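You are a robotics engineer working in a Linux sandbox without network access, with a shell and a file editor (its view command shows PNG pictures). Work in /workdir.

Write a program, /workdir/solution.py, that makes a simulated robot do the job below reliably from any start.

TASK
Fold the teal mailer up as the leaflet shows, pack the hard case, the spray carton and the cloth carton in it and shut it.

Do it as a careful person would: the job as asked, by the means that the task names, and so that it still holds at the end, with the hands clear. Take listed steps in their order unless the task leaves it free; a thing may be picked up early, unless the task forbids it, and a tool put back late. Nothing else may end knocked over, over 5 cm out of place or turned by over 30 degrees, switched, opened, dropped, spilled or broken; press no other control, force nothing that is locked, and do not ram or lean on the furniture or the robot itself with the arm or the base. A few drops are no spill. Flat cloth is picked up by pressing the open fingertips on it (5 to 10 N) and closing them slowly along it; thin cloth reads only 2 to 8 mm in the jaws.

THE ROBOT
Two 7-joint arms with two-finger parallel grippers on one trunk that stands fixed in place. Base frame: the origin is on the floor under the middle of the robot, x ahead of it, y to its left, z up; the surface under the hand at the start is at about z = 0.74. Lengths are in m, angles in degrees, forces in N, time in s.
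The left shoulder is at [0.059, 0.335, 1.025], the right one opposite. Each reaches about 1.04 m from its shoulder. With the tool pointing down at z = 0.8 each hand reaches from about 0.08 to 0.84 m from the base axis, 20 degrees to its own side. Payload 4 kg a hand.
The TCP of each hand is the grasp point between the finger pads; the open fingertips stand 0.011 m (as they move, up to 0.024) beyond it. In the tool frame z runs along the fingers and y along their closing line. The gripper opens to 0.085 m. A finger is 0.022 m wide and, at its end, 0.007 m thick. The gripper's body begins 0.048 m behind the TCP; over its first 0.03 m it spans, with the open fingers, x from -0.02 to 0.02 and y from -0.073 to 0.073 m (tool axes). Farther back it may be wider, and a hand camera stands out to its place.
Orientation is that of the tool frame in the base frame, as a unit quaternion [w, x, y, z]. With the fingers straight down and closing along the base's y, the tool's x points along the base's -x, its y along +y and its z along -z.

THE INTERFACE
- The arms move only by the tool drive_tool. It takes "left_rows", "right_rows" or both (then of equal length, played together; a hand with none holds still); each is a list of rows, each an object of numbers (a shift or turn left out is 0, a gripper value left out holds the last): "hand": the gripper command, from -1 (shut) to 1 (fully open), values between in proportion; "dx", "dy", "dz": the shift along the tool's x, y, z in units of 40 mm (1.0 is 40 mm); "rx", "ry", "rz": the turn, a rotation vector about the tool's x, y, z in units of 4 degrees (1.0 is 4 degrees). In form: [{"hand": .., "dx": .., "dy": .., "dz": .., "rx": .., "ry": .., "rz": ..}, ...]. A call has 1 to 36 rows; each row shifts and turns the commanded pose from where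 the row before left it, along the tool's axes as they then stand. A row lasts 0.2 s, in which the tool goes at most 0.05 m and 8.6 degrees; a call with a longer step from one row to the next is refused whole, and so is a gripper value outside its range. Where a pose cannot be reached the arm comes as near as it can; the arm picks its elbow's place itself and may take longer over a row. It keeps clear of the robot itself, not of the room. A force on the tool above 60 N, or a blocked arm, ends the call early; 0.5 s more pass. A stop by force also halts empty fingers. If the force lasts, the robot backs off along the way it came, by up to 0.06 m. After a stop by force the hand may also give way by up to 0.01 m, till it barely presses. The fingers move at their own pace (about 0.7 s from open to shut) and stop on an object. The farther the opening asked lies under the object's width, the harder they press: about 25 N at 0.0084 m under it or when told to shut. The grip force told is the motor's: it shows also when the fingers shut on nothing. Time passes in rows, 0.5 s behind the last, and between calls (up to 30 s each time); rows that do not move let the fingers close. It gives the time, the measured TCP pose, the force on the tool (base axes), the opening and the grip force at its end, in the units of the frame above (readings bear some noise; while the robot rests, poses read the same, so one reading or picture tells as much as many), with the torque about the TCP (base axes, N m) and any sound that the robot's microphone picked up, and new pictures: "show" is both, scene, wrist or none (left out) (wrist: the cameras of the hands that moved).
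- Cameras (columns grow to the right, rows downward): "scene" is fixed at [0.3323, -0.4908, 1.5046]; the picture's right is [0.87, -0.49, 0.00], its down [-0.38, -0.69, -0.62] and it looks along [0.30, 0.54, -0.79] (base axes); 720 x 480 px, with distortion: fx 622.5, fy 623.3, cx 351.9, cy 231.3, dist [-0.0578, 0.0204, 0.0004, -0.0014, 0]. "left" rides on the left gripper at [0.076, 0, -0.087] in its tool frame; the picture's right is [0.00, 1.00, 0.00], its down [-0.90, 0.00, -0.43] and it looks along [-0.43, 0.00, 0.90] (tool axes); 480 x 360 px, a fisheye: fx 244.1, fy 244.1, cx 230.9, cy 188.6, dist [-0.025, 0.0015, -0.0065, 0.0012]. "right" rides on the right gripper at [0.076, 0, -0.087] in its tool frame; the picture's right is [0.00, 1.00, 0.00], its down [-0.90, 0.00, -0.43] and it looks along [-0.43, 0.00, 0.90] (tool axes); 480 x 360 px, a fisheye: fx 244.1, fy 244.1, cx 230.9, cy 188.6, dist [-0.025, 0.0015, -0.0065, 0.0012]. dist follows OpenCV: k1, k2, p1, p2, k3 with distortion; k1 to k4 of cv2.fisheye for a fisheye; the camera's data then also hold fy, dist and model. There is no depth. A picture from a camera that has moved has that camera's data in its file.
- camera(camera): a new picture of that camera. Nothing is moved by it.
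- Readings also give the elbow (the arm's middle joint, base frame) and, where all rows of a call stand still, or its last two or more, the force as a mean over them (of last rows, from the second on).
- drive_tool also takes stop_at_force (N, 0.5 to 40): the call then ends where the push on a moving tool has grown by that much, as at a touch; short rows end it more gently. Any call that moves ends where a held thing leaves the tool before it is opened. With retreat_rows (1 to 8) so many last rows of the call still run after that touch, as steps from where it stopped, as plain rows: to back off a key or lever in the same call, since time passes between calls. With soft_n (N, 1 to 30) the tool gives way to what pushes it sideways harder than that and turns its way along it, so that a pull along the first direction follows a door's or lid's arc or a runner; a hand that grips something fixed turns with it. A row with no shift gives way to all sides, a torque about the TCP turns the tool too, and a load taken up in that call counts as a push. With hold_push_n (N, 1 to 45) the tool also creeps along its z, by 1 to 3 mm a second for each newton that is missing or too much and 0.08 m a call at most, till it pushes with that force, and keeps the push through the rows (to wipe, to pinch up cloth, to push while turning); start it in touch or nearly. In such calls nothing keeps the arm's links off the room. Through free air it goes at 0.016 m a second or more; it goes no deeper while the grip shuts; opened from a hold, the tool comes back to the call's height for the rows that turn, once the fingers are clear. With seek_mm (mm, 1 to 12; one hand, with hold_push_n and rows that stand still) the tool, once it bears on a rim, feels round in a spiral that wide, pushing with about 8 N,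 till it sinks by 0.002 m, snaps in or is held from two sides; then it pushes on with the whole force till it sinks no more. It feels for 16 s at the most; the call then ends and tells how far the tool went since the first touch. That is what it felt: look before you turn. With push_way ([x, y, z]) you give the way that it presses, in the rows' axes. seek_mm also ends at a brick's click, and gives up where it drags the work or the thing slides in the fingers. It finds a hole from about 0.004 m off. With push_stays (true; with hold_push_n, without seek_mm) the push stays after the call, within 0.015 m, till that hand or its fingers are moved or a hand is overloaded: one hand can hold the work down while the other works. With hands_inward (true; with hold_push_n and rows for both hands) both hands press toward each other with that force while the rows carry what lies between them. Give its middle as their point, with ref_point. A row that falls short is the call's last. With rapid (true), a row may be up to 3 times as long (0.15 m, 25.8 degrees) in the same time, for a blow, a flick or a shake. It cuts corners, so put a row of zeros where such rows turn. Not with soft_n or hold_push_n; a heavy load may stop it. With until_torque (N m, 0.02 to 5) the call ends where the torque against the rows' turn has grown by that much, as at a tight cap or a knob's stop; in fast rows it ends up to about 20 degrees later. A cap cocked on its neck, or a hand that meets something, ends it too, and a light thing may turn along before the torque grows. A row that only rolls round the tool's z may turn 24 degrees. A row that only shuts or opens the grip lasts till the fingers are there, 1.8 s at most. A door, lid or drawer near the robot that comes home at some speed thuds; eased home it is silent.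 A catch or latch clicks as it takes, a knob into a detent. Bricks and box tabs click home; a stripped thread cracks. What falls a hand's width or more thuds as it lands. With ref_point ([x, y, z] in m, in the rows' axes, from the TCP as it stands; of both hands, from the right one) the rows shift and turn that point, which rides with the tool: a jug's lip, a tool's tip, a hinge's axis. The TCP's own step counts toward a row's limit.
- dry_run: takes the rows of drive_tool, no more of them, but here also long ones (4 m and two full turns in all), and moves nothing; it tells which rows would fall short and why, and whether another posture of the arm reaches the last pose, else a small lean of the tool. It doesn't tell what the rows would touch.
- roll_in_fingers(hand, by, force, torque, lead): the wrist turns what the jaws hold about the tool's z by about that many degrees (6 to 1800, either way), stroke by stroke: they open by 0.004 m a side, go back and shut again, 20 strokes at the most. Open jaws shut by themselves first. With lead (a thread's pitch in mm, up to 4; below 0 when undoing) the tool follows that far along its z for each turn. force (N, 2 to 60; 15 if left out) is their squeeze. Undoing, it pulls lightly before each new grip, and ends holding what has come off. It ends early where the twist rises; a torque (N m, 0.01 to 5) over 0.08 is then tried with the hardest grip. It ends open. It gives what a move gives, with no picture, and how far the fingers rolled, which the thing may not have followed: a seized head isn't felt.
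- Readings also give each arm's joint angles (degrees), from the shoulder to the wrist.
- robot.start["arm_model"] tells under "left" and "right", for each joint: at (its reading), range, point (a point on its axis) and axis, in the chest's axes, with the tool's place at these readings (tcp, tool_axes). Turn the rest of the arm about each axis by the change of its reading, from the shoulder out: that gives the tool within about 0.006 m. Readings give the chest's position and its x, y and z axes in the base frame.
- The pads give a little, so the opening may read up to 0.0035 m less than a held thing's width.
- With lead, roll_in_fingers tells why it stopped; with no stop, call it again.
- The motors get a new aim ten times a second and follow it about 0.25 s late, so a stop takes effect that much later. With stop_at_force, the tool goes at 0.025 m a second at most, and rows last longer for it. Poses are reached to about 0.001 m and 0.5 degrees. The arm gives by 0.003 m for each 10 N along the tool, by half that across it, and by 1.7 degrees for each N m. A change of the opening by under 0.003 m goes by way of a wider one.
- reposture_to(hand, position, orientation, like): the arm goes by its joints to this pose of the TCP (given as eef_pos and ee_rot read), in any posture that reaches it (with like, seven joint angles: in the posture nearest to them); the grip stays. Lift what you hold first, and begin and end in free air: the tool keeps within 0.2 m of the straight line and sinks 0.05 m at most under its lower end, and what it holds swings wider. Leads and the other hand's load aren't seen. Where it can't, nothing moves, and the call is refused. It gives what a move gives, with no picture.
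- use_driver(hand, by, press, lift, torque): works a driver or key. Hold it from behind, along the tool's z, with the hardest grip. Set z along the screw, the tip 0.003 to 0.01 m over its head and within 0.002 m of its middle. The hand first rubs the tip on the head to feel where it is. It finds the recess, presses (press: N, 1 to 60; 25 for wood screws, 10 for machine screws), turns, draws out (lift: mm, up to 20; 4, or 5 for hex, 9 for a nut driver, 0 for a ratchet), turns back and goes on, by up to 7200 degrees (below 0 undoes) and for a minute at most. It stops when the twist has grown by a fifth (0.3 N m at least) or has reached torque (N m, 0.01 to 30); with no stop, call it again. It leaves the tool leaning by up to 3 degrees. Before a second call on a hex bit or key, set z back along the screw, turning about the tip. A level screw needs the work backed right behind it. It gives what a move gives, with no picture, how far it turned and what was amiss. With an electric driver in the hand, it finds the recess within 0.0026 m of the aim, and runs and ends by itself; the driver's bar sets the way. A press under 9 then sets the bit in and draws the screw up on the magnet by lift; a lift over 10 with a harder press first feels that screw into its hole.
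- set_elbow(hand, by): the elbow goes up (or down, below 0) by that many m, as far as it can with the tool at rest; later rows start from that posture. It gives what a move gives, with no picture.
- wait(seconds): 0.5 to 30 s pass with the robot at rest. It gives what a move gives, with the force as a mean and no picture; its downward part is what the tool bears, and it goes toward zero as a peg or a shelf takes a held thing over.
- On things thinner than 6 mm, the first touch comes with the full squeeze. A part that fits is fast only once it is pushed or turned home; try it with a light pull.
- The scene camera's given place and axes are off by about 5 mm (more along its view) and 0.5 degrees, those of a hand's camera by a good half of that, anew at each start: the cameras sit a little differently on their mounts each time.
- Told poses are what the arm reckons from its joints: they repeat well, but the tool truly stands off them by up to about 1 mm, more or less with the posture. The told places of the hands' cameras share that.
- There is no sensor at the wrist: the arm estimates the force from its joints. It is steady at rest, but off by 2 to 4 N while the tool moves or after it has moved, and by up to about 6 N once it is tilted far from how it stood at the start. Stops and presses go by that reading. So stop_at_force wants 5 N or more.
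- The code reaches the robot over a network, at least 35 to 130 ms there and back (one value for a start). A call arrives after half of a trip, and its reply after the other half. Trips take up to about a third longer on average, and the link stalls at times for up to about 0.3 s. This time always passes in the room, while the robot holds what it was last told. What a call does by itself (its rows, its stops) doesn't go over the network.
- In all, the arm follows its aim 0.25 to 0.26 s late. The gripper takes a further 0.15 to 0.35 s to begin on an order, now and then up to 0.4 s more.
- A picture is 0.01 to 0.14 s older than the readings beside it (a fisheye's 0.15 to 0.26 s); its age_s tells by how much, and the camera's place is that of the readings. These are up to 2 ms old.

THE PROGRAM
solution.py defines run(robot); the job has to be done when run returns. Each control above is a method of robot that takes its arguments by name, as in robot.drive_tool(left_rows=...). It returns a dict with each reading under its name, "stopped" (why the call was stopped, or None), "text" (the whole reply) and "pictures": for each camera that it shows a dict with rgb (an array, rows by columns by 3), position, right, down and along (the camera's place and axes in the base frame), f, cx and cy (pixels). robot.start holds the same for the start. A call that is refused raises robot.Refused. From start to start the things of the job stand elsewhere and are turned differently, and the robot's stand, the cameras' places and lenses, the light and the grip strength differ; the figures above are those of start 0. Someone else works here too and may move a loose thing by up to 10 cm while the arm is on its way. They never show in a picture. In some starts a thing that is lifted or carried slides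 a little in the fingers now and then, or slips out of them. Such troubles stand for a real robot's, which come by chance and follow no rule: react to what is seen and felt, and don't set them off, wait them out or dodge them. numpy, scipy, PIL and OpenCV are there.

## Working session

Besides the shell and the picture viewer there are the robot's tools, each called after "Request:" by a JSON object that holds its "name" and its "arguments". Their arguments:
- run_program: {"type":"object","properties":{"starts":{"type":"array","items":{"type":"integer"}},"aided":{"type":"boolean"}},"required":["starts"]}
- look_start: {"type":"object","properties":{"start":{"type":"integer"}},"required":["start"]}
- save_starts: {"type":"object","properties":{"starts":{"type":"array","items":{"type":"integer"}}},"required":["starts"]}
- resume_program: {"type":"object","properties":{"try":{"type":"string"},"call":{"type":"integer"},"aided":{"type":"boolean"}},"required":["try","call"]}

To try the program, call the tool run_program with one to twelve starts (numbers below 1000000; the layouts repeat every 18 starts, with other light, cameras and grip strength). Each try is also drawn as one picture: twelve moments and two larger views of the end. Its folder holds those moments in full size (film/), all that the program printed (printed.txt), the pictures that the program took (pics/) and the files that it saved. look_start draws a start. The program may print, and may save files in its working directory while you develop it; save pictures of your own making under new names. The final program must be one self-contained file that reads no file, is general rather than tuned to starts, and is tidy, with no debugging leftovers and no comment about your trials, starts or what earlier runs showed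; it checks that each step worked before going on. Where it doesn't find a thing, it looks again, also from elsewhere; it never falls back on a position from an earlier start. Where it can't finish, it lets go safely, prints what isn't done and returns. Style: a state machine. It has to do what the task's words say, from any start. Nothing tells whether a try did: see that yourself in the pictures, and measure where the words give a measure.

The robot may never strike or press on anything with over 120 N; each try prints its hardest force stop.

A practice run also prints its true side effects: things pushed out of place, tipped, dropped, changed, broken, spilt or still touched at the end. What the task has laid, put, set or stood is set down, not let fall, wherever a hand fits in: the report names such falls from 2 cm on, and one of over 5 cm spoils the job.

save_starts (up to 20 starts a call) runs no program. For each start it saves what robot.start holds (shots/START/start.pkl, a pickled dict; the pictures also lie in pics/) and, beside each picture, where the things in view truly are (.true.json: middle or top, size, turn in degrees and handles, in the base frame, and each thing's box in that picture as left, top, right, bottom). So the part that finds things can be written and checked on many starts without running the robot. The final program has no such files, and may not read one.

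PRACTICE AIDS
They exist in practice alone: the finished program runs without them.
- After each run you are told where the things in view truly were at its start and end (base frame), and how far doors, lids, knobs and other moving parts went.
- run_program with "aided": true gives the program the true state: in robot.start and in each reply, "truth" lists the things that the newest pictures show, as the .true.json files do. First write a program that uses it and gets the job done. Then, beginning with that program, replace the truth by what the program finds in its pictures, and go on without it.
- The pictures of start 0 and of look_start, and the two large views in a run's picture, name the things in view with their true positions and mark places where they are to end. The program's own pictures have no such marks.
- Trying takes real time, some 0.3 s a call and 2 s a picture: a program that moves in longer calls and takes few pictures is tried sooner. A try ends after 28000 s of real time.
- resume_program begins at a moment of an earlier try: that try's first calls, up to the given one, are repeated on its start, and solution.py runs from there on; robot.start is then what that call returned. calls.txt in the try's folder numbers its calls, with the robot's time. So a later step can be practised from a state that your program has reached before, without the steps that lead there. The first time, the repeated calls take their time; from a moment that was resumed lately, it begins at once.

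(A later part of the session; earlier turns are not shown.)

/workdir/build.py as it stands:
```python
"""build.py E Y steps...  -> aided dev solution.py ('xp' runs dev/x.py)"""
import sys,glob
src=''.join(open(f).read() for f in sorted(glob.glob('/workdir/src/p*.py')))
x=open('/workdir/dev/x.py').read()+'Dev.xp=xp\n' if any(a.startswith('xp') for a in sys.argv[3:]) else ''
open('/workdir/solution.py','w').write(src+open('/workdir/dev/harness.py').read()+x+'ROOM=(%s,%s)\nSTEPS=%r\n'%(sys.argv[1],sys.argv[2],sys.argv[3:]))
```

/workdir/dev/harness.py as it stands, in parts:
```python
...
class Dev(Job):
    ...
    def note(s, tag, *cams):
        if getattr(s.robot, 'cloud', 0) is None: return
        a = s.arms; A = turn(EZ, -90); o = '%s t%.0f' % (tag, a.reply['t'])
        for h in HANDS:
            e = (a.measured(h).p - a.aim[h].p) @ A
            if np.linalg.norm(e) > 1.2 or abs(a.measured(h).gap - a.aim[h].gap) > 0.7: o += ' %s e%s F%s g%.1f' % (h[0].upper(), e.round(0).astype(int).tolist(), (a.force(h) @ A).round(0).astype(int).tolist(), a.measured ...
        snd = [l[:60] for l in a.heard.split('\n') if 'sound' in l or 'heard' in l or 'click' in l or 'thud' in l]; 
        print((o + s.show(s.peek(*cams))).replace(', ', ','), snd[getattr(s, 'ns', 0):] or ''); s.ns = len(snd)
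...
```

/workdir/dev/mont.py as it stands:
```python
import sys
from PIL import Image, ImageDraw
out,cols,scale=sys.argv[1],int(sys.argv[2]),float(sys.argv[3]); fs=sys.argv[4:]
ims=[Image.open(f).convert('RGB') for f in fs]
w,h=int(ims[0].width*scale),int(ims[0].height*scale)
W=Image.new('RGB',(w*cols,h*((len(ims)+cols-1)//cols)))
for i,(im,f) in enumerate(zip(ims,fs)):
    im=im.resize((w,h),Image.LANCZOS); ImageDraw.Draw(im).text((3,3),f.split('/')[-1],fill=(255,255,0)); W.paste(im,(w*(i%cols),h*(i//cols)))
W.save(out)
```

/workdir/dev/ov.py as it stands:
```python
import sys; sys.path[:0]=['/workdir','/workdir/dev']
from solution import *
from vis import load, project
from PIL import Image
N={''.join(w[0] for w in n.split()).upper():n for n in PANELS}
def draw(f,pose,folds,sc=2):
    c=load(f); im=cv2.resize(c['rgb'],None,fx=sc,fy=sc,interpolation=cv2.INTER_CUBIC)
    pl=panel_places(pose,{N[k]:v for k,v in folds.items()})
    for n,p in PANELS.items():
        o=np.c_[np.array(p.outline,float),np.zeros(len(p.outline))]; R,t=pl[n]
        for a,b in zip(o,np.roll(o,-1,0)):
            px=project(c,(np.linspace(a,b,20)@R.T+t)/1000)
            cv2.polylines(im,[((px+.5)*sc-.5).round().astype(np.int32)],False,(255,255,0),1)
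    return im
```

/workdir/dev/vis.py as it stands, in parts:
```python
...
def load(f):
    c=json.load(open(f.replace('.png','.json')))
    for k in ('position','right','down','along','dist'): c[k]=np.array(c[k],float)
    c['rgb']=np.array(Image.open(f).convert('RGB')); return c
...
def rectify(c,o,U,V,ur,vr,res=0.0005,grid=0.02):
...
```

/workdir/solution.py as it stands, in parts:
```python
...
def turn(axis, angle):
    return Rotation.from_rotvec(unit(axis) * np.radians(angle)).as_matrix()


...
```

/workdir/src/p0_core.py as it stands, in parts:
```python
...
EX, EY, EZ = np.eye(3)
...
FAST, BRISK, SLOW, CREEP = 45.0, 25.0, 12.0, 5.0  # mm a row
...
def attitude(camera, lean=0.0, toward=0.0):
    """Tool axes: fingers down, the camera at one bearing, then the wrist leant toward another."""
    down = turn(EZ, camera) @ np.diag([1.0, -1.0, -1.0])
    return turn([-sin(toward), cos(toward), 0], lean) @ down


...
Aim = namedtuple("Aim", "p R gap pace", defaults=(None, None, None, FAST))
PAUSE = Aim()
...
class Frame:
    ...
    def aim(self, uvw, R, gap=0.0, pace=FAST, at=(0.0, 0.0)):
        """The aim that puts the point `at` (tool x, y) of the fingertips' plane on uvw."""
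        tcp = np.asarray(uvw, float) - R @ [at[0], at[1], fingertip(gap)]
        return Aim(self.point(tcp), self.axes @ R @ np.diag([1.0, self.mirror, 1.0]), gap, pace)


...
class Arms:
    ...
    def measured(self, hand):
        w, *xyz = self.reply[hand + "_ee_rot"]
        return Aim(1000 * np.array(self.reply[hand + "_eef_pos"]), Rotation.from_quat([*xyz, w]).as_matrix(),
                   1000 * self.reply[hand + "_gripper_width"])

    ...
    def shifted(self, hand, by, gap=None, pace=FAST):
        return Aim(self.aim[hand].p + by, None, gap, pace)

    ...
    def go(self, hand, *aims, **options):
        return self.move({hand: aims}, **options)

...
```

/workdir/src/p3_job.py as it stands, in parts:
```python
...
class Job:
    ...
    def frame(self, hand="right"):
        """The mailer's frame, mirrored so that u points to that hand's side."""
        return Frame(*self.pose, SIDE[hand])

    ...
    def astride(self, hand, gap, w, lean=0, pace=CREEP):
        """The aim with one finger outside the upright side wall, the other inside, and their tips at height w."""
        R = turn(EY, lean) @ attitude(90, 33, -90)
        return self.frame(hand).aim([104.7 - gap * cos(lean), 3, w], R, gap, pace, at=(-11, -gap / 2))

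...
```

Request:
{"name": "resume_program", "arguments": {"try": "039_start6", "call": 141, "aided": true}}

```text
start 6: the program ran to its end; ended at 361 s after 21 calls; force stops 0; side effects: mo box front is still touched; picture: runs/040_start6/film.png
truly, at the start (base frame, m): teal mailer middle [0.55, -0.012, 0.741], turned -74.0 degrees; hard case middle [0.498, 0.383, 0.757], turned 43.0 degrees; teal mailer inside top [0.554, -0.01, 0.743], turned -74.0 degrees; spray carton middle [0.504, -0.275, 0.751], turned 76.0 degrees; cloth carton middle [0.727, -0.183, 0.749], turned -158.0 degrees; teal mailer left inner wall middle [0.492, 0.184, 0.741], turned to 0.0 degrees (shut 90.0, open 0.0); teal mailer left wall top middle [0.502, 0.151, 0.741], turned to 0.0 degrees (shut 90.0, open 0.0); teal mailer left back ear middle [0.598, 0.133, 0.741], turned to 0.0 degrees (shut 90.0, open 0.0); teal mailer left outer wall middle [0.512, 0.118, 0.741], turned to -0.0 degrees (shut 90.0, open 0.0); teal mailer left lid wing middle [0.685, 0.148, 0.741], turned to 0.0 degrees (shut 90.0, open 0.0); teal mailer right front ear middle [0.502, -0.156, 0.741], turned to -0.0 degrees (shut 90.0, open 0.0); teal mailer right wall top middle [0.598, -0.175, 0.741], turned to 0.0 degrees (shut 90.0, open 0.0); teal mailer right outer wall middle [0.588, -0.141, 0.741], turned to -0.0 degrees (shut 90.0, open 0.0); teal mailer right inner wall middle [0.608, -0.207, 0.741], turned to 0.0 degrees (shut 90.0, open 0.0); teal mailer front wall middle [0.466, -0.036, 0.741], turned to 0.0 degrees (shut 90.0, open 0.0); teal mailer left front ear middle [0.431, 0.084, 0.741], turned to -0.0 degrees (shut 90.0, open 0.0)
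truly, at the end (base frame, m): teal mailer middle [0.507, 0.014, 0.742], turned -89.0 degrees; hard case middle [0.498, 0.383, 0.757], turned 43.0 degrees; teal mailer inside top [0.511, 0.015, 0.744], turned -89.0 degrees; spray carton middle [0.469, -0.4, 0.751], turned 0.0 degrees; cloth carton middle [0.727, -0.183, 0.749], turned -158.0 degrees; teal mailer left front ear middle [0.475, 0.114, 0.772], turned to 89.7 degrees (shut 90.0, open 0.0); teal mailer front wall middle [0.45, 0.014, 0.774], turned to 88.9 degrees (shut 90.0, open 0.0); teal mailer left back ear middle [0.538, 0.114, 0.772], turned to 92.0 degrees (shut 90.0, open 0.0); teal mailer left outer wall middle [0.506, 0.149, 0.742], turned to 0.9 degrees (shut 90.0, open 0.0); teal mailer right wall top middle [0.509, -0.127, 0.797], turned to 37.7 degrees (shut 90.0, open 0.0); teal mailer right inner wall middle [0.509, -0.098, 0.81], turned to 71.0 degrees (shut 90.0, open 0.0); teal mailer right lid wing middle [0.563, -0.099, 0.862], turned to 7.7 degrees (shut 90.0, open 0.0); teal mailer back wall middle [0.564, 0.015, 0.774], turned to 89.6 degrees (shut 90.0, open 0.0); teal mailer left wall top middle [0.506, 0.184, 0.742], turned to 1.0 degrees (shut 90.0, open 0.0); teal mailer left lid wing middle [0.564, 0.131, 0.86], turned to 0.0 degrees (shut 90.0, open 0.0); teal mailer lid middle [0.565, 0.016, 0.86], turned to 0.1 degrees (shut 90.0, open 0.0)
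truly, parts that move: teal mailer left inner wall turns from 90 (shut) to 0 (open) degrees: 0 at the start, -0.3 to 0.3 on the way, 0.2 at the end; teal mailer left wall top turns from 90 (shut) to 0 (open) degrees: 0 at the start, -0.4 to 1.2 on the way, 1 at the end; teal mailer left back ear turns from 90 (shut) to 0 (open) degrees: 0 at the start, -43.8 to 156 on the way, 92 at the end; teal mailer left outer wall turns from 90 (shut) to 0 (open) degrees: -0 at the start, -0 to 1.3 on the way, 0.9 at the end; teal mailer left lid wing turns from 90 (shut) to 0 (open) degrees: 0 at the start, 0 to 0 on the way, 0 at the end; teal mailer right front ear turns from 90 (shut) to 0 (open) degrees: -0 at the start, -1.1 to 153.4 on the way, 89.6 at the end; teal mailer right wall top turns from 90 (shut) to 0 (open) degrees: 0 at the start, 0 to 69.4 on the way, 37.7 at the end; teal mailer right outer wall turns from 90 (shut) to 0 (open) degrees: -0 at the start, -0 to 90.4 on the way, 90 at the end
look t320 M [507,15,742] -90 0 BW81 FW89 LBE92 LFE90 RIW70 RLW8 RWT34
squared t325 L e[0,0,5] F[-3,-1,2] g2.7 M [507,15,742] -90 0 BW90 
repose right 256 True latch
up t347 L e[0,0,5] F[-2,-1,3] g2.7 M [507,15,742] -89 0 RBE90 RFE90 ROW89 
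astride t351 L e[-1,1,5] F[-4,1,1] g2.7 R e[2,0,1] F[0,1,4] g32.3 M [508,16,742] -90 0 RIW106 RWT52 
squeezed t354 L e[-1,1,5] F[-3,0,1] g2.7 R e[0,0,-1] F[-1,0,-1] g9.2 M [507,15,742] -89 0 RIW120 RWT59 
pressed t357 L e[-1,0,5] F[-3,-1,1] g2.7 R e[0,0,8] F[1,-1,16] g9.7 M [507,16,742] -89 0 RIW111 RWT69 
side done t360 L e[0,0,5] F[0,-1,2] g2.7 M [507,14,742] -89 0 RIW71 RWT38 
SETBACK clicks(2) no click
setback t360 L e[0,0,5] F[0,-1,2] g2.7 M [507,14,742] -89 0
```

```bash
cd /workdir && for r in 030 031 034 035 036; do echo == $r; tail -n 9 runs/${r}_start6/printed.txt | cut -c1-190; done; ls runs/031_start6 runs/031_start6/pics
```

```text
== 030
over t205 R e[0,0,6] F[1,-2,15] g2.7 M [510,-30,741] -92 0 BW23 FW89 LFE90 LIW11 LOW90 LWT78 
astride 52 t207 R e[0,0,6] F[0,-2,14] g2.7 M [510,-30,741] -92 0 BW23 FW89 LFE89 LIW9 LOW89 LWT94 
astride 46 t208 R e[0,0,6] F[0,-2,14] g2.7 M [510,-30,741] -92 0 BW23 FW89 LFE89 LIW24 LOW88 LWT99 
astride 38 t210 L e[2,-1,0] F[2,-2,2] g38.9 R e[0,0,6] F[0,-2,14] g2.7 M [510,-30,741] -92 0 BW23 FW89 LFE89 LIW36 LOW88 LWT99 
astride 30 t211 R e[-1,0,6] F[0,-1,14] g2.7 M [511,-30,741] -92 0 BW23 FW89 LFE89 LIW50 LOW89 LWT98 
astride 22 t213 L e[1,0,1] F[5,-3,3] g22.9 R e[-1,0,6] F[0,-1,14] g2.7 M [511,-30,741] -92 0 BW23 FW89 LFE89 LIW62 LOW89 LWT99 
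astride 15 t214 L e[5,0,3] F[8,-2,6] g20.8 R e[-1,0,6] F[-2,-1,14] g2.7 M [511,-29,741] -92 0 BW23 FW89 LFE89 LIW65 LOW89 LWT96 
astride 8 t215 L e[6,0,4] F[8,-2,5] g19.1 R e[-3,1,6] F[-4,0,12] g2.7 M [511,-27,741] -92 0 BW23 FW89 LFE89 LIW74 LOW89 LWT90 
side done t218 R e[-3,1,6] F[-3,-1,13] g2.7 M [511,-27,741] -92 0 BW23 FW89 LFE86 LIW39 LOW50 LWT57 
== 031
right_mean force: [-0.59, 1.89, 1.41]
right_ft_torque: [-0.44, 0.03, 0.01]
right_gripper_width: 0.0032
right_finger_force: 28.9
right_joint angles: [-16.7, 55.4, -61.8, 110.8, 56.4, 37.5, 15.6]
right_elbow: [0.3859, -0.4372, 1.2681]
chest position: [0.0001, 0.0001, 1.0249]
chest axes: [[1.0, 0.0, 0.0], [0.0, 1.0, 0.0], [0.0, 0.0, 1.0]]
free ff0 t232 M [511,-30,742] -92 0 BW24 FW89 LFE90 LIW98 LOW90 LWT81 
== 034
side 90 t330 L e[1,1,4] F[2,0,8] g2.7 M [518,-30,741] -91 0 RBE89 RFE89 RIW4 ROW87 RWT5 
over t333 L e[1,1,4] F[0,0,8] g2.7 M [518,-30,741] -91 0 RBE99 RIW27 ROW90 RWT65 
squeezed t338 L e[1,1,4] F[0,-1,8] g2.7 R e[-3,5,6] F[-4,6,8] g19.5 M [517,-30,741] -91 0 LOW40 RBE90 RIW120 RWT48 
dragged t340 L e[1,1,4] F[0,-2,8] g2.7 R e[-1,5,13] F[0,1,24] g16.4 M [517,-30,741] -91 0 LOW38 RIW118 RWT54 
open t344 L e[1,2,4] F[-3,-1,7] g3.2 M [519,-30,742] -91 0 RBE84 RFE87 RIW71 RWT33 
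top pressed t346 L e[1,2,4] F[0,1,7] g3.2 R e[-6,0,12] F[-6,-4,23] g0.0 M [519,-30,741] -91 0 LOW40 RBE96 RIW84 ROW49 RWT34 
side done t348 L e[1,2,3] F[-2,-1,9] g3.2 M [518,-30,742] -91 0 RIW68 ROW44 RWT32 
SETBACK fold_wing("right") stopped in row 26 (right hand): the arm was blocked; the commanded pose is now the measured one
setback t365 L e[-13,-15,3] F[-5,-5,8] g7.6 M [482,-28,741] -107 0 BW92 FW91 L-57 RLW-3 
== 035
deep ff1 g32.3 t210 R e[0,0,6] F[0,-1,12] g2.7 M [516,-29,741] -91 0 LWT63 
shut ff34 g9.2 t212 L e[0,1,0] F[3,-2,1] g9.2 R e[0,0,6] F[-1,-1,12] g2.7 M [516,-29,742] -91 0 LIW114 LWT66 
eased ff1 g11.1 t213 L e[-1,2,1] F[2,-1,0] g11.1 R e[0,0,6] F[-1,-1,12] g2.7 M [516,-29,741] -91 0  
w12 ff0 g11.1 t215 L e[0,1,0] F[2,-2,0] g11.1 R e[0,0,6] F[-1,-1,12] g2.7 M [516,-29,741] -91 0 LWT64 
w8 ff0 g11.1 t216 R e[0,0,6] F[-1,-1,12] g2.7 M [516,-29,741] -91 0 LOW90 
w4 ff0 g11.1 t218 L e[0,1,3] F[0,-3,6] g11.1 R e[0,0,6] F[-1,0,12] g2.7 M [516,-29,741] -91 0 LIW110 LWT68 
w0 ff0 g11.1 t219 L e[0,1,6] F[-1,-4,13] g11.1 R e[0,0,6] F[-1,0,12] g2.7 M [516,-29,741] -91 0  
shut ff34 g9.2 t220 L e[0,1,7] F[-1,0,13] g9.2 R e[0,0,6] F[-2,0,10] g2.7 M [516,-29,741] -91 0 LWT70 
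free ff0 g30.0 t224 R e[-3,0,6] F[-5,1,11] g3.2 M [516,-26,742] -90 0 LBE88 LFE87 LIW71 LOW62 LWT41 
== 036
look t178 M [515,-28,741] -91 0 BW86 FW90
nudged t183 R e[0,0,6] F[-1,1,12] g3.2 M [516,-28,741] -91 0 BW92 LBE90 LFE85 RBE-44 
free t184 L e[0,0,1] F[1,-2,2] g0.0 R e[0,0,6] F[0,1,12] g3.2 M [516,-28,741] -91 0  
SETBACK roll_side("left") stopped in row 4 (left hand): the arm was blocked (upper arm on something outside); the commanded pose is now the measured one
setback t203 R e[2,0,6] F[-1,-1,2] g2.7 M [515,-30,742] -91 0 BW82 LLW7 LOW37 RBE-39 
runs/031_start6:
calls.txt
film
film.png
pics
printed.txt
solution.py

runs/031_start6/pics:
120_left.json
120_left.png
121_left.json
121_left.png
122_right.json
122_right.png
124_left.json
124_left.png
126_left.json
126_left.png
130_left.json
130_left.png
132_left.json
132_left.png
134_left.json
134_left.png
136_left.json
136_left.png
138_left.json
138_left.png
141_left.json
141_left.png
```

```bash
cd /workdir; grep -E "^(deep|shut|eased|w[0-9]|free|astride|[a-z]+ ff|.*heard)" runs/031_start6/printed.txt | cut -c1-190; sed -n '/^def xp/,$p' runs/031_start6/solution.py; ls runs/040_start6/pics | grep png; python3 dev/mont.py pics/m.png 3 1.3 $(ls runs/040_start6/pics/*right.png | tail -4 | head -3)
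```

```text
deep ff3 t214 L e[-1,0,-1] F[-1,-1,0] g30.9 M [511,-30,741] -92 0 BW23 FW89 LFE90 LIW65 LOW90 LWT96 
g22 ff2 t219 L e[-4,1,0] F[-5,0,2] g10.5 R e[1,0,0] F[1,0,1] g2.7 M [511,-31,742] -92 0 BW24 FW89 LFE90 LIW99 LOW90 LWT80 ['heard: click, click']
shut ff26 t224 L e[0,0,0] F[-1,0,-1] g9.2 M [511,-30,742] -92 0 BW24 FW89 LFE90 LIW99 LOW90 LWT81 
waited ff25 t229 L e[0,0,0] F[0,0,-1] g9.2 M [511,-30,742] -92 0 BW24 FW89 LFE90 LIW99 LOW90 LWT81 
free ff0 t232 M [511,-30,742] -92 0 BW24 FW89 LFE90 LIW98 LOW90 LWT81 
def xp(j):
    arms=j.arms; frame=j.frame('left'); hand='left'
    def tilted(lean,f): return turn(EY, lean) @ attitude(90, f, -90)
    def astride(gap, w, lean, f=20, v=0): return frame.aim([104.7 - gap * cos(lean), v, w], tilted(lean,f), gap, CREEP, at=(-11, -gap / 2))
    def n(t):
        j.note(t+' ff%.0f'%arms.reply['left_finger_force'],hand)
    arms.go(hand, astride(32,20,0), astride(32,8,0),PAUSE); n('deep')
    for g in (26,22,18,14):
        arms.go(hand, astride(g,8,0)._replace(gap=max(0,g-12)),PAUSE,PAUSE,PAUSE,PAUSE); n('g%d'%g)
    arms.go(hand, astride(10,8,0)._replace(gap=0),PAUSE,PAUSE); n('shut')
    arms.wait(4); n('waited')
    print(arms.heard[-1500:])
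    arms.go(hand, Aim(gap=50.0), arms.shifted(hand, 70 * EZ, pace=SLOW)); n('free')
Dev.xp=xp
ROOM=(400,40)
STEPS=['look', 'xp']
176_right.png
177_left.png
178_right.png
180_right.png
181_left.png
188_right.png
189_scene.png
191_right.png
193_right.png
196_right.png
198_right.png
199_scene.png
```

View /workdir/pics/m.png

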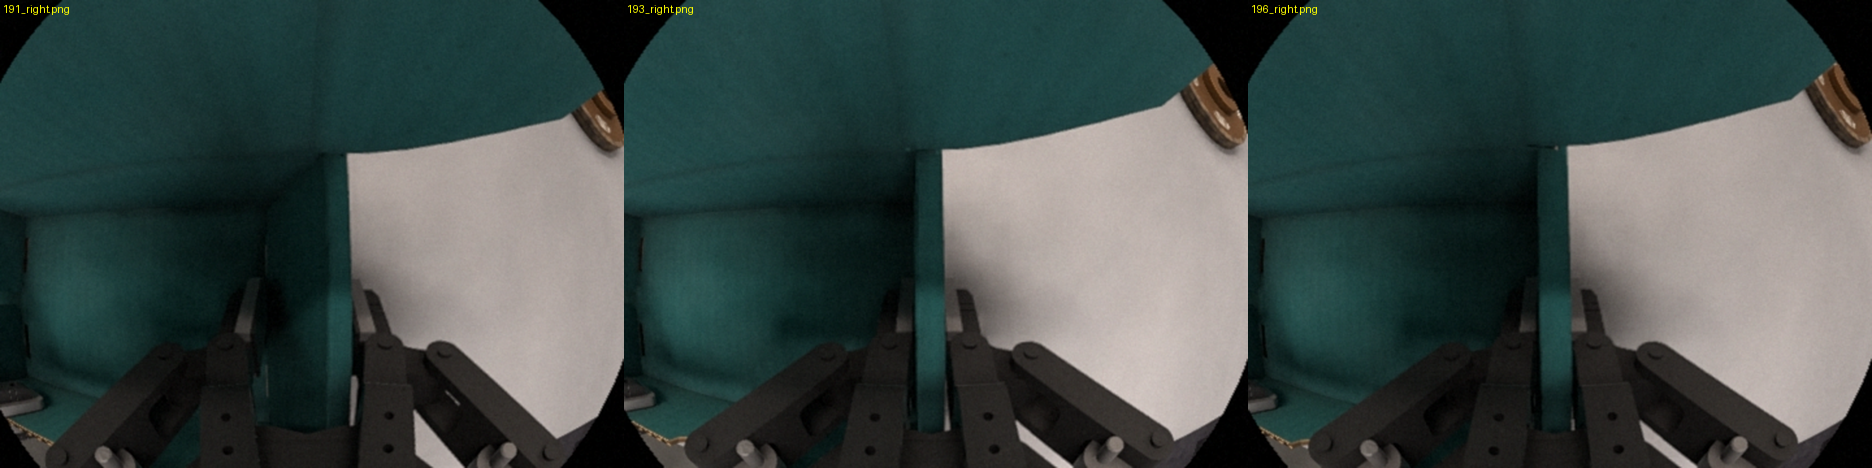

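```bash
cd /workdir && cut -c1-170 runs/037_start6/printed.txt; ls runs/037_start6/pics | grep png; tail -12 runs/040_start6/calls.txt
cat > dev/x.py <<'EOF'
def xp(j):
    arms=j.arms; hand='right'
    def n(t): j.note(t+' ff%.0f g%.1f'%(arms.reply['right_finger_force'],arms.measured(hand).gap),hand)
    arms.go(hand, Aim(gap=12.0))
    for k in (11,4,4,4):
        arms.go(hand, arms.shifted(hand,-k*EZ,pace=3),PAUSE,PAUSE); n('down')
    arms.go(hand, Aim(gap=4.0),PAUSE,PAUSE); n('shut')
    arms.go(hand, Aim(gap=12.0), j.astride(hand,10,10)._replace(gap=12.0), Aim(gap=32.0), j.astride(hand,32,36,pace=SLOW), j.astride(hand,32,74,pace=BRISK), j.frame(hand).aim((190, -40, 130), attitude(90, 10, -90), 32.0)); n('free')
EOF
python3 build.py 400 40 look 'holding("left",5)' xp
```

```text
look t178 M [515,-28,741] -91 0 BW86 FW90
nudged t183 R e[0,0,6] F[-1,1,12] g3.2 M [516,-28,741] -91 0 BW92 LBE90 LFE85 RBE-44 
free t184 L e[1,0,1] F[0,-2,2] g0.0 R e[0,0,6] F[0,0,12] g3.2 M [516,-28,741] -91 0  
beside t192 R e[0,0,6] F[-1,0,11] g2.7 M [516,-28,741] -91 0  
lifted t195 R e[1,-1,0] F[0,1,1] g2.7 M [512,-30,756] -91 14 FW75 
down t197 R e[1,0,6] F[2,-1,14] g2.7 M [515,-29,741] -91 0 FW90 LIW2 LOW6 LWT3 
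up t199 R e[1,0,6] F[2,-1,14] g2.7 M [515,-29,741] -91 0 LIW7 LOW15 LWT8 
up t200 R e[1,0,6] F[1,-1,14] g2.7 M [515,-29,741] -91 0 LIW9 LOW29 LWT10 
up t202 R e[1,0,6] F[2,-1,14] g2.7 M [515,-29,741] -91 0 LOW45 
up t203 R e[1,0,6] F[2,-1,14] g2.7 M [515,-29,741] -91 0 LFE87 LIW7 LOW61 LWT7 
up t205 R e[1,0,6] F[1,0,13] g2.7 M [516,-30,741] -91 0 BW82 LLW6 LOW77 
up t206 R e[1,0,6] F[2,0,12] g2.7 M [516,-30,741] -91 0 LFE89 LOW82 
back t209 R e[1,0,6] F[2,0,13] g2.7 M [516,-30,741] -91 0 LIW1 LOW38 LWT1 RBE-39 
over t215 R e[1,0,6] F[1,0,13] g2.7 M [516,-30,741] -91 0 LIW25 LOW90 LWT66 
astride t218 R e[1,0,6] F[1,0,13] g2.7 M [516,-30,741] -91 0 LIW88 LWT72 
squeezed t220 L e[2,0,-1] F[2,-1,0] g9.2 R e[1,0,6] F[1,1,12] g2.7 M [516,-29,742] -91 0 LIW111 LWT69 
pressed t223 L e[1,0,7] F[0,-3,15] g9.2 R e[1,0,6] F[0,1,12] g2.7 M [516,-29,741] -91 0  
side done t227 R e[1,0,6] F[0,1,12] g2.7 M [516,-29,741] -91 0 LIW107 LWT72 
SETBACK clicks(2) no click
setback t227 R e[1,0,6] F[0,1,12] g2.7 M [516,-29,741] -91 0  
095_left.png
096_left.png
097_right.png
099_left.png
101_left.png
105_left.png
106_right.png
109_left.png
110_right.png
112_left.png
113_right.png
115_right.png
117_right.png
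120_right.png
122_right.png
124_right.png
126_right.png
128_left.png
129_right.png
132_left.png
133_right.png
135_left.png
137_left.png
139_left.png
142_left.png
143_scene.png
151 347.5 s camera
152 347.6 s camera
153 350.6 s drive_tool
154 350.8 s camera
155 353.5 s drive_tool
156 353.6 s camera
157 355.8 s drive_tool
158 356.8 s drive_tool
159 356.9 s camera
160 360.4 s drive_tool
161 360.5 s camera
162 360.6 s camera
```

Request:
{"name": "resume_program", "arguments": {"try": "040_start6", "call": 156, "aided": true}}

```text
start 6: the program ran to its end; ended at 369 s after 15 calls; force stops 0; side effects: mo box front is still touched; picture: runs/041_start6/film.png
truly, at the start (base frame, m): teal mailer middle [0.55, -0.012, 0.741], turned -74.0 degrees; hard case middle [0.498, 0.383, 0.757], turned 43.0 degrees; teal mailer inside top [0.554, -0.01, 0.743], turned -74.0 degrees; spray carton middle [0.504, -0.275, 0.751], turned 76.0 degrees; cloth carton middle [0.727, -0.183, 0.749], turned -158.0 degrees; teal mailer left inner wall middle [0.492, 0.184, 0.741], turned to 0.0 degrees (shut 90.0, open 0.0); teal mailer left wall top middle [0.502, 0.151, 0.741], turned to 0.0 degrees (shut 90.0, open 0.0); teal mailer left back ear middle [0.598, 0.133, 0.741], turned to 0.0 degrees (shut 90.0, open 0.0); teal mailer left outer wall middle [0.512, 0.118, 0.741], turned to -0.0 degrees (shut 90.0, open 0.0); teal mailer left lid wing middle [0.685, 0.148, 0.741], turned to 0.0 degrees (shut 90.0, open 0.0); teal mailer right front ear middle [0.502, -0.156, 0.741], turned to -0.0 degrees (shut 90.0, open 0.0); teal mailer right wall top middle [0.598, -0.175, 0.741], turned to 0.0 degrees (shut 90.0, open 0.0); teal mailer right outer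 wall middle [0.588, -0.141, 0.741], turned to -0.0 degrees (shut 90.0, open 0.0); teal mailer right inner wall middle [0.608, -0.207, 0.741], turned to 0.0 degrees (shut 90.0, open 0.0); teal mailer front wall middle [0.466, -0.036, 0.741], turned to 0.0 degrees (shut 90.0, open 0.0); teal mailer left front ear middle [0.431, 0.084, 0.741], turned to -0.0 degrees (shut 90.0, open 0.0)
truly, at the end (base frame, m): teal mailer middle [0.507, 0.014, 0.742], turned -90.0 degrees; hard case middle [0.498, 0.383, 0.757], turned 43.0 degrees; teal mailer inside top [0.511, 0.014, 0.744], turned -90.0 degrees; spray carton middle [0.469, -0.4, 0.751], turned 0.0 degrees; cloth carton middle [0.727, -0.183, 0.749], turned -158.0 degrees; teal mailer left front ear middle [0.474, 0.114, 0.772], turned to 89.7 degrees (shut 90.0, open 0.0); teal mailer front wall middle [0.45, 0.014, 0.773], turned to 89.1 degrees (shut 90.0, open 0.0); teal mailer left back ear middle [0.538, 0.114, 0.772], turned to 92.0 degrees (shut 90.0, open 0.0); teal mailer left outer wall middle [0.506, 0.149, 0.742], turned to 0.8 degrees (shut 90.0, open 0.0); teal mailer right wall top middle [0.508, -0.127, 0.796], turned to 39.2 degrees (shut 90.0, open 0.0); teal mailer right inner wall middle [0.508, -0.098, 0.809], turned to 71.0 degrees (shut 90.0, open 0.0); teal mailer right lid wing middle [0.562, -0.1, 0.861], turned to 7.7 degrees (shut 90.0, open 0.0); teal mailer back wall middle [0.564, 0.015, 0.774], turned to 89.6 degrees (shut 90.0, open 0.0); teal mailer left wall top middle [0.506, 0.184, 0.742], turned to 0.9 degrees (shut 90.0, open 0.0); teal mailer left lid wing middle [0.564, 0.131, 0.86], turned to 0.0 degrees (shut 90.0, open 0.0); teal mailer lid middle [0.564, 0.015, 0.86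], turned to 0.1 degrees (shut 90.0, open 0.0)
truly, parts that move: teal mailer left inner wall turns from 90 (shut) to 0 (open) degrees: 0 at the start, 0 to 0.2 on the way, 0.2 at the end; teal mailer left wall top turns from 90 (shut) to 0 (open) degrees: 0 at the start, 0 to 1 on the way, 0.9 at the end; teal mailer left back ear turns from 90 (shut) to 0 (open) degrees: 0 at the start, 0 to 92.1 on the way, 92 at the end; teal mailer left outer wall turns from 90 (shut) to 0 (open) degrees: -0 at the start, -0 to 0.8 on the way, 0.8 at the end; teal mailer left lid wing turns from 90 (shut) to 0 (open) degrees: 0 at the start, 0 to 0 on the way, 0 at the end; teal mailer right front ear turns from 90 (shut) to 0 (open) degrees: -0 at the start, -0 to 90.2 on the way, 89.5 at the end; teal mailer right wall top turns from 90 (shut) to 0 (open) degrees: 0 at the start, 0 to 70.5 on the way, 39.2 at the end; teal mailer right outer wall turns from 90 (shut) to 0 (open) degrees: -0 at the start, -0 to 90.4 on the way, 89.8 at the end
look t354 M [507,15,742] -89 0 BW90 FW89 LBE92 LFE90 RFE90 RIW120 RLW8 ROW90 RWT59
down ff2 g12.8 t357 L e[0,0,4] F[-1,2,0] g2.7 R e[-1,0,8] F[-2,-3,16] g12.8 M [507,15,742] -90 0 RIW107 RWT70 
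down ff2 g12.8 t358 L e[0,0,4] F[-1,1,-1] g2.7 R e[-1,0,12] F[-1,-3,24] g12.8 M [507,15,742] -89 0  
down ff2 g12.8 t360 L e[0,0,4] F[-1,2,-1] g2.7 R e[-1,0,16] F[0,-5,30] g12.8 M [507,15,742] -89 0  
down ff2 g12.8 t362 L e[0,0,4] F[-1,2,-1] g2.7 R e[-1,0,20] F[2,-6,37] g12.8 M [507,15,742] -89 0  
shut ff24 g12.4 t363 L e[1,-1,5] F[0,1,0] g2.7 R e[-1,0,20] F[2,-4,37] g12.4 M [507,15,742] -89 0  
free ff0 g31.9 t369 L e[1,0,5] F[-1,0,2] g2.7 M [507,14,742] -90 0 RIW71 RWT39
```

```bash
cd /workdir
python3 dev/mont.py pics/m.png 3 1.3 runs/037_start6/pics/{120_right,122_right,128_left}.png runs/039_start6/pics/{142_right,151_right}.png $(ls runs/032_start6/pics/*left.png | tail -6 | head -1)
```

```text
(no output)
```

View /workdir/pics/m.png

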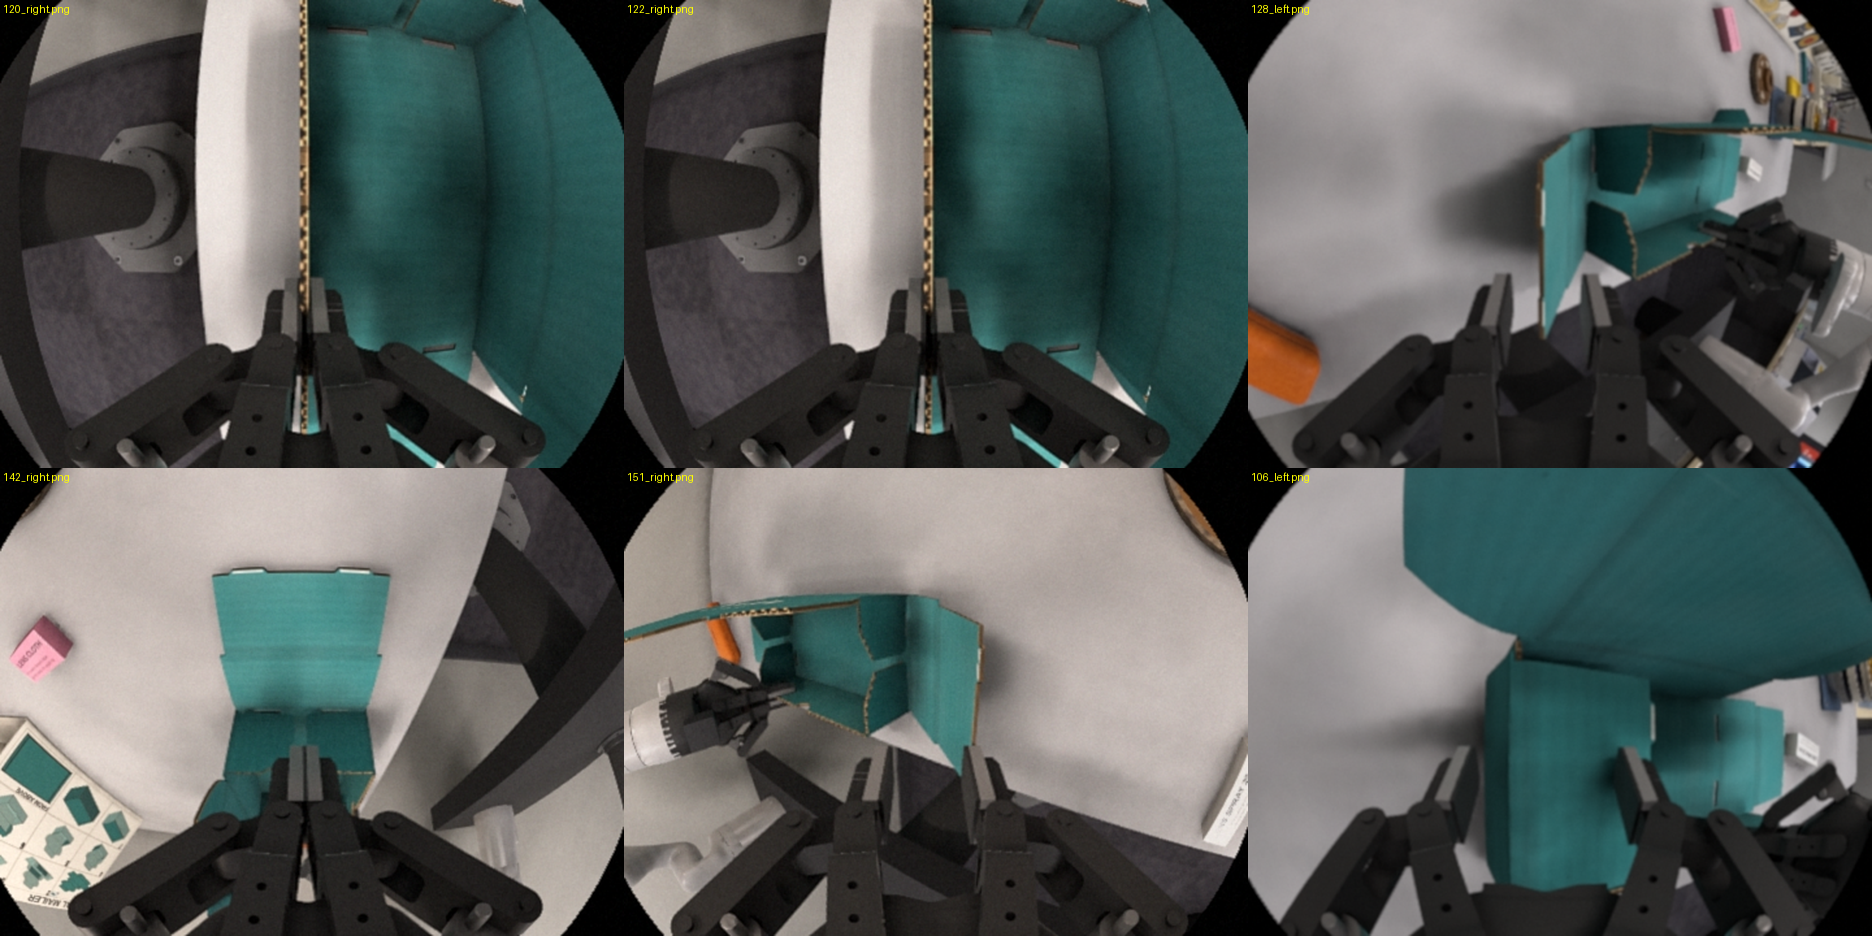

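```bash
cd /workdir && cat > dev/x.py <<'EOF'
def xp(j):
    arms=j.arms; hand='right'
    def n(t): j.note(t+' ff%.0f g%.1f'%(arms.reply['right_finger_force'],arms.measured(hand).gap),hand)
    arms.go(hand, Aim(gap=15.0))
    arms.go(hand, arms.shifted(hand,-10*EZ,pace=3),PAUSE,PAUSE); n('down')
    for a in (14,12,10,8,6,4):
        arms.go(hand, *[Aim(gap=a-0.5*k) for k in range(4)],PAUSE); n('g%d'%a)
    arms.go(hand, j.astride(hand,10,10)._replace(gap=4.0), PAUSE); n('unloaded')
    arms.go(hand, Aim(gap=32.0), j.astride(hand,32,36,pace=SLOW), j.astride(hand,32,74,pace=BRISK), j.frame(hand).aim((190, -40, 130), attitude(90, 10, -90), 32.0)); n('free')
EOF
python3 build.py 400 40 look 'holding("left",5)' xp
```

```text
(no output)
```

Request:
{"name": "resume_program", "arguments": {"try": "040_start6", "call": 156, "aided": true}}

```text
start 6: the program ran to its end; ended at 375 s after 21 calls; force stops 0; side effects: mo box front is still touched; picture: runs/042_start6/film.png
truly, at the start (base frame, m): teal mailer middle [0.55, -0.012, 0.741], turned -74.0 degrees; hard case middle [0.498, 0.383, 0.757], turned 43.0 degrees; teal mailer inside top [0.554, -0.01, 0.743], turned -74.0 degrees; spray carton middle [0.504, -0.275, 0.751], turned 76.0 degrees; cloth carton middle [0.727, -0.183, 0.749], turned -158.0 degrees; teal mailer left inner wall middle [0.492, 0.184, 0.741], turned to 0.0 degrees (shut 90.0, open 0.0); teal mailer left wall top middle [0.502, 0.151, 0.741], turned to 0.0 degrees (shut 90.0, open 0.0); teal mailer left back ear middle [0.598, 0.133, 0.741], turned to 0.0 degrees (shut 90.0, open 0.0); teal mailer left outer wall middle [0.512, 0.118, 0.741], turned to -0.0 degrees (shut 90.0, open 0.0); teal mailer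 left lid wing middle [0.685, 0.148, 0.741], turned to 0.0 degrees (shut 90.0, open 0.0); teal mailer right front ear middle [0.502, -0.156, 0.741], turned to -0.0 degrees (shut 90.0, open 0.0); teal mailer right wall top middle [0.598, -0.175, 0.741], turned to 0.0 degrees (shut 90.0, open 0.0); teal mailer right outer wall middle [0.588, -0.141, 0.741], turned to -0.0 degrees (shut 90.0, open 0.0); teal mailer right inner wall middle [0.608, -0.207, 0.741], turned to 0.0 degrees (shut 90.0, open 0.0); teal mailer front wall middle [0.466, -0.036, 0.741], turned to 0.0 degrees (shut 90.0, open 0.0); teal mailer left front ear middle [0.431, 0.084, 0.741], turned to -0.0 degrees (shut 90.0, open 0.0)
truly, at the end (base frame, m): teal mailer middle [0.507, 0.014, 0.742], turned -90.0 degrees; hard case middle [0.498, 0.383, 0.757], turned 43.0 degrees; teal mailer inside top [0.511, 0.014, 0.743], turned -90.0 degrees; spray carton middle [0.469, -0.4, 0.751], turned 0.0 degrees; cloth carton middle [0.727, -0.183, 0.749], turned -158.0 degrees; teal mailer left front ear middle [0.474, 0.114, 0.772], turned to 89.7 degrees (shut 90.0, open 0.0); teal mailer front wall middle [0.45, 0.014, 0.773], turned to 89.1 degrees (shut 90.0, open 0.0); teal mailer left back ear middle [0.538, 0.114, 0.772], turned to 92.0 degrees (shut 90.0, open 0.0); teal mailer left outer wall middle [0.506, 0.149, 0.742], turned to 0.7 degrees (shut 90.0, open 0.0); teal mailer right wall top middle [0.508, -0.128, 0.795], turned to 39.8 degrees (shut 90.0, open 0.0); teal mailer right inner wall middle [0.508, -0.098, 0.807], turned to 71.0 degrees (shut 90.0, open 0.0); teal mailer right lid wing middle [0.562, -0.1, 0.86], turned to 7.7 degrees (shut 90.0, open 0.0); teal mailer back wall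 middle [0.564, 0.015, 0.773], turned to 89.8 degrees (shut 90.0, open 0.0); teal mailer left wall top middle [0.506, 0.184, 0.742], turned to 0.9 degrees (shut 90.0, open 0.0); teal mailer left lid wing middle [0.563, 0.13, 0.86], turned to 0.0 degrees (shut 90.0, open 0.0); teal mailer lid middle [0.564, 0.015, 0.86], turned to 0.1 degrees (shut 90.0, open 0.0)
truly, parts that move: teal mailer left inner wall turns from 90 (shut) to 0 (open) degrees: 0 at the start, 0 to 0 on the way, 0 at the end; teal mailer left wall top turns from 90 (shut) to 0 (open) degrees: 0 at the start, 0 to 1 on the way, 0.9 at the end; teal mailer left back ear turns from 90 (shut) to 0 (open) degrees: 0 at the start, 0 to 92 on the way, 92 at the end; teal mailer left outer wall turns from 90 (shut) to 0 (open) degrees: -0 at the start, -0 to 0.7 on the way, 0.7 at the end; teal mailer left lid wing turns from 90 (shut) to 0 (open) degrees: 0 at the start, 0 to 0 on the way, 0 at the end; teal mailer right front ear turns from 90 (shut) to 0 (open) degrees: -0 at the start, -0 to 89.9 on the way, 89.6 at the end; teal mailer right wall top turns from 90 (shut) to 0 (open) degrees: 0 at the start, 0 to 71.1 on the way, 39.8 at the end; teal mailer right outer wall turns from 90 (shut) to 0 (open) degrees: -0 at the start, -0 to 90.4 on the way, 90 at the end
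look t354 M [507,15,742] -89 0 BW90 FW89 LBE92 LFE90 RFE90 RIW120 RLW8 ROW90 RWT59
down ff0 g15.1 t357 L e[1,0,5] F[0,1,0] g3.2 R e[-2,0,7] F[-4,-2,13] g15.1 M [507,14,741] -90 0 RIW103 RWT71 
g14 ff7 g14.7 t360 L e[1,0,5] F[1,1,0] g2.7 R e[-2,0,7] F[-4,0,12] g14.7 M [507,14,741] -90 0  
g12 ff10 g13.7 t361 L e[1,0,5] F[1,0,1] g2.7 R e[-1,0,7] F[-4,0,12] g13.7 M [507,14,742] -90 0 RIW106 
g10 ff13 g12.0 t363 L e[1,-1,5] F[2,0,1] g2.7 R e[0,0,7] F[-4,-1,12] g12.0 M [507,14,742] -90 0 RIW108 RWT70 
g8 ff10 g9.7 t365 L e[1,-1,5] F[2,-1,0] g2.7 R e[0,0,7] F[-2,0,12] g9.7 M [507,15,742] -89 0 RIW110 
g6 ff16 g9.7 t367 L e[0,0,5] F[1,-1,1] g2.7 R e[0,0,7] F[-2,-1,13] g9.7 M [507,15,742] -89 0  
g4 ff34 g9.7 t369 L e[0,0,5] F[0,-1,1] g2.7 R e[0,0,7] F[-2,-1,13] g9.7 M [507,15,742] -89 0  
unloaded ff21 g9.7 t370 L e[1,0,6] F[0,-2,6] g2.7 R e[1,0,-1] F[-3,2,-5] g9.7 M [508,15,744] -89 1  
free ff0 g32.3 t374 L e[0,0,5] F[1,-1,3] g2.7 M [507,14,742] -90 0 RIW71 RWT40
```

```bash
cd /workdir && python3 - <<'EOF'
import sys; sys.path[:0]=['/workdir','/workdir/dev']
from vis import *
from solution import turn,EZ
def rect(f,pose,ur,vr,w):
    R=turn(EZ,pose[2]); im=rectify(load(f),[pose[0],pose[1],.74+w],R[:,0],R[:,1],ur,vr,0.00018,0.01)
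    return np.clip(im.astype(float)*1.7,0,255).astype(np.uint8)
a=rect('runs/037_start6/pics/097_right.png',(.515,-.028,-91),(-.125,-.07),(-.062,.062),.003)
b=rect('runs/037_start6/pics/122_right.png',(.516,-.030,-91),(-.125,-.07),(-.062,.062),.003)
c=rect('runs/040_start6/pics/191_right.png',(.508,.016,-90),(.07,.125),(-.062,.062),.003)
d=rect('runs/039_start6/pics/167_right.png',(.507,.015,-90),(.07,.125),(-.062,.062),.003)
e=rect('runs/039_start6/pics/142_right.png',(.507,.013,-90),(.195,.25),(-.062,.062),.003)
Image.fromarray(np.hstack([a,b,c,d,e])).save('pics/a.png')
EOF
```

```text
(no output)
```

View /workdir/pics/a.png

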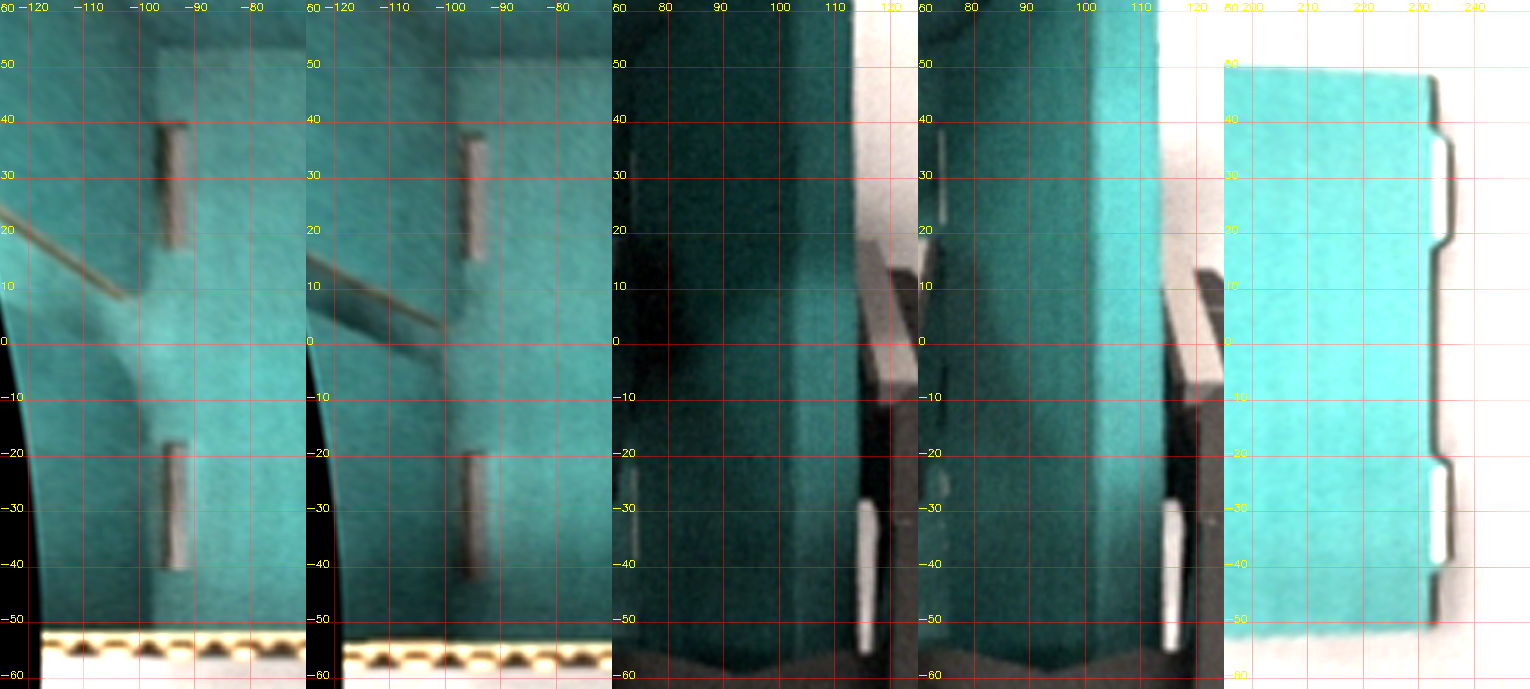

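```bash
cd /workdir && python3 - <<'EOF'
import sys; sys.path[:0]=['/workdir/dev']
from ov import *
b=dict(FW=89,LBE=92,LFE=90,RFE=90,RBE=90,RLW=0,L=1,ROW=38)
d='/workdir/runs/039_start6/pics/'
ims=[draw(d+'151_right.png',(506,13,-90),{**b,'BW':86},3)[380:900,0:900],draw(d+'154_right.png',(506,13,-90),{**b,'BW':92},3)[380:900,0:900]]
Image.fromarray(np.hstack(ims)).save('/workdir/pics/a.png')
EOF
grep -n "28[4-9]\.\|290\." runs/039_start6/calls.txt
```

```text
119:119 284.8 s drive_tool
120:120 284.9 s camera
121:121 285.0 s camera
122:122 290.5 s drive_tool
123:123 290.6 s camera
124:124 290.7 s camera
```

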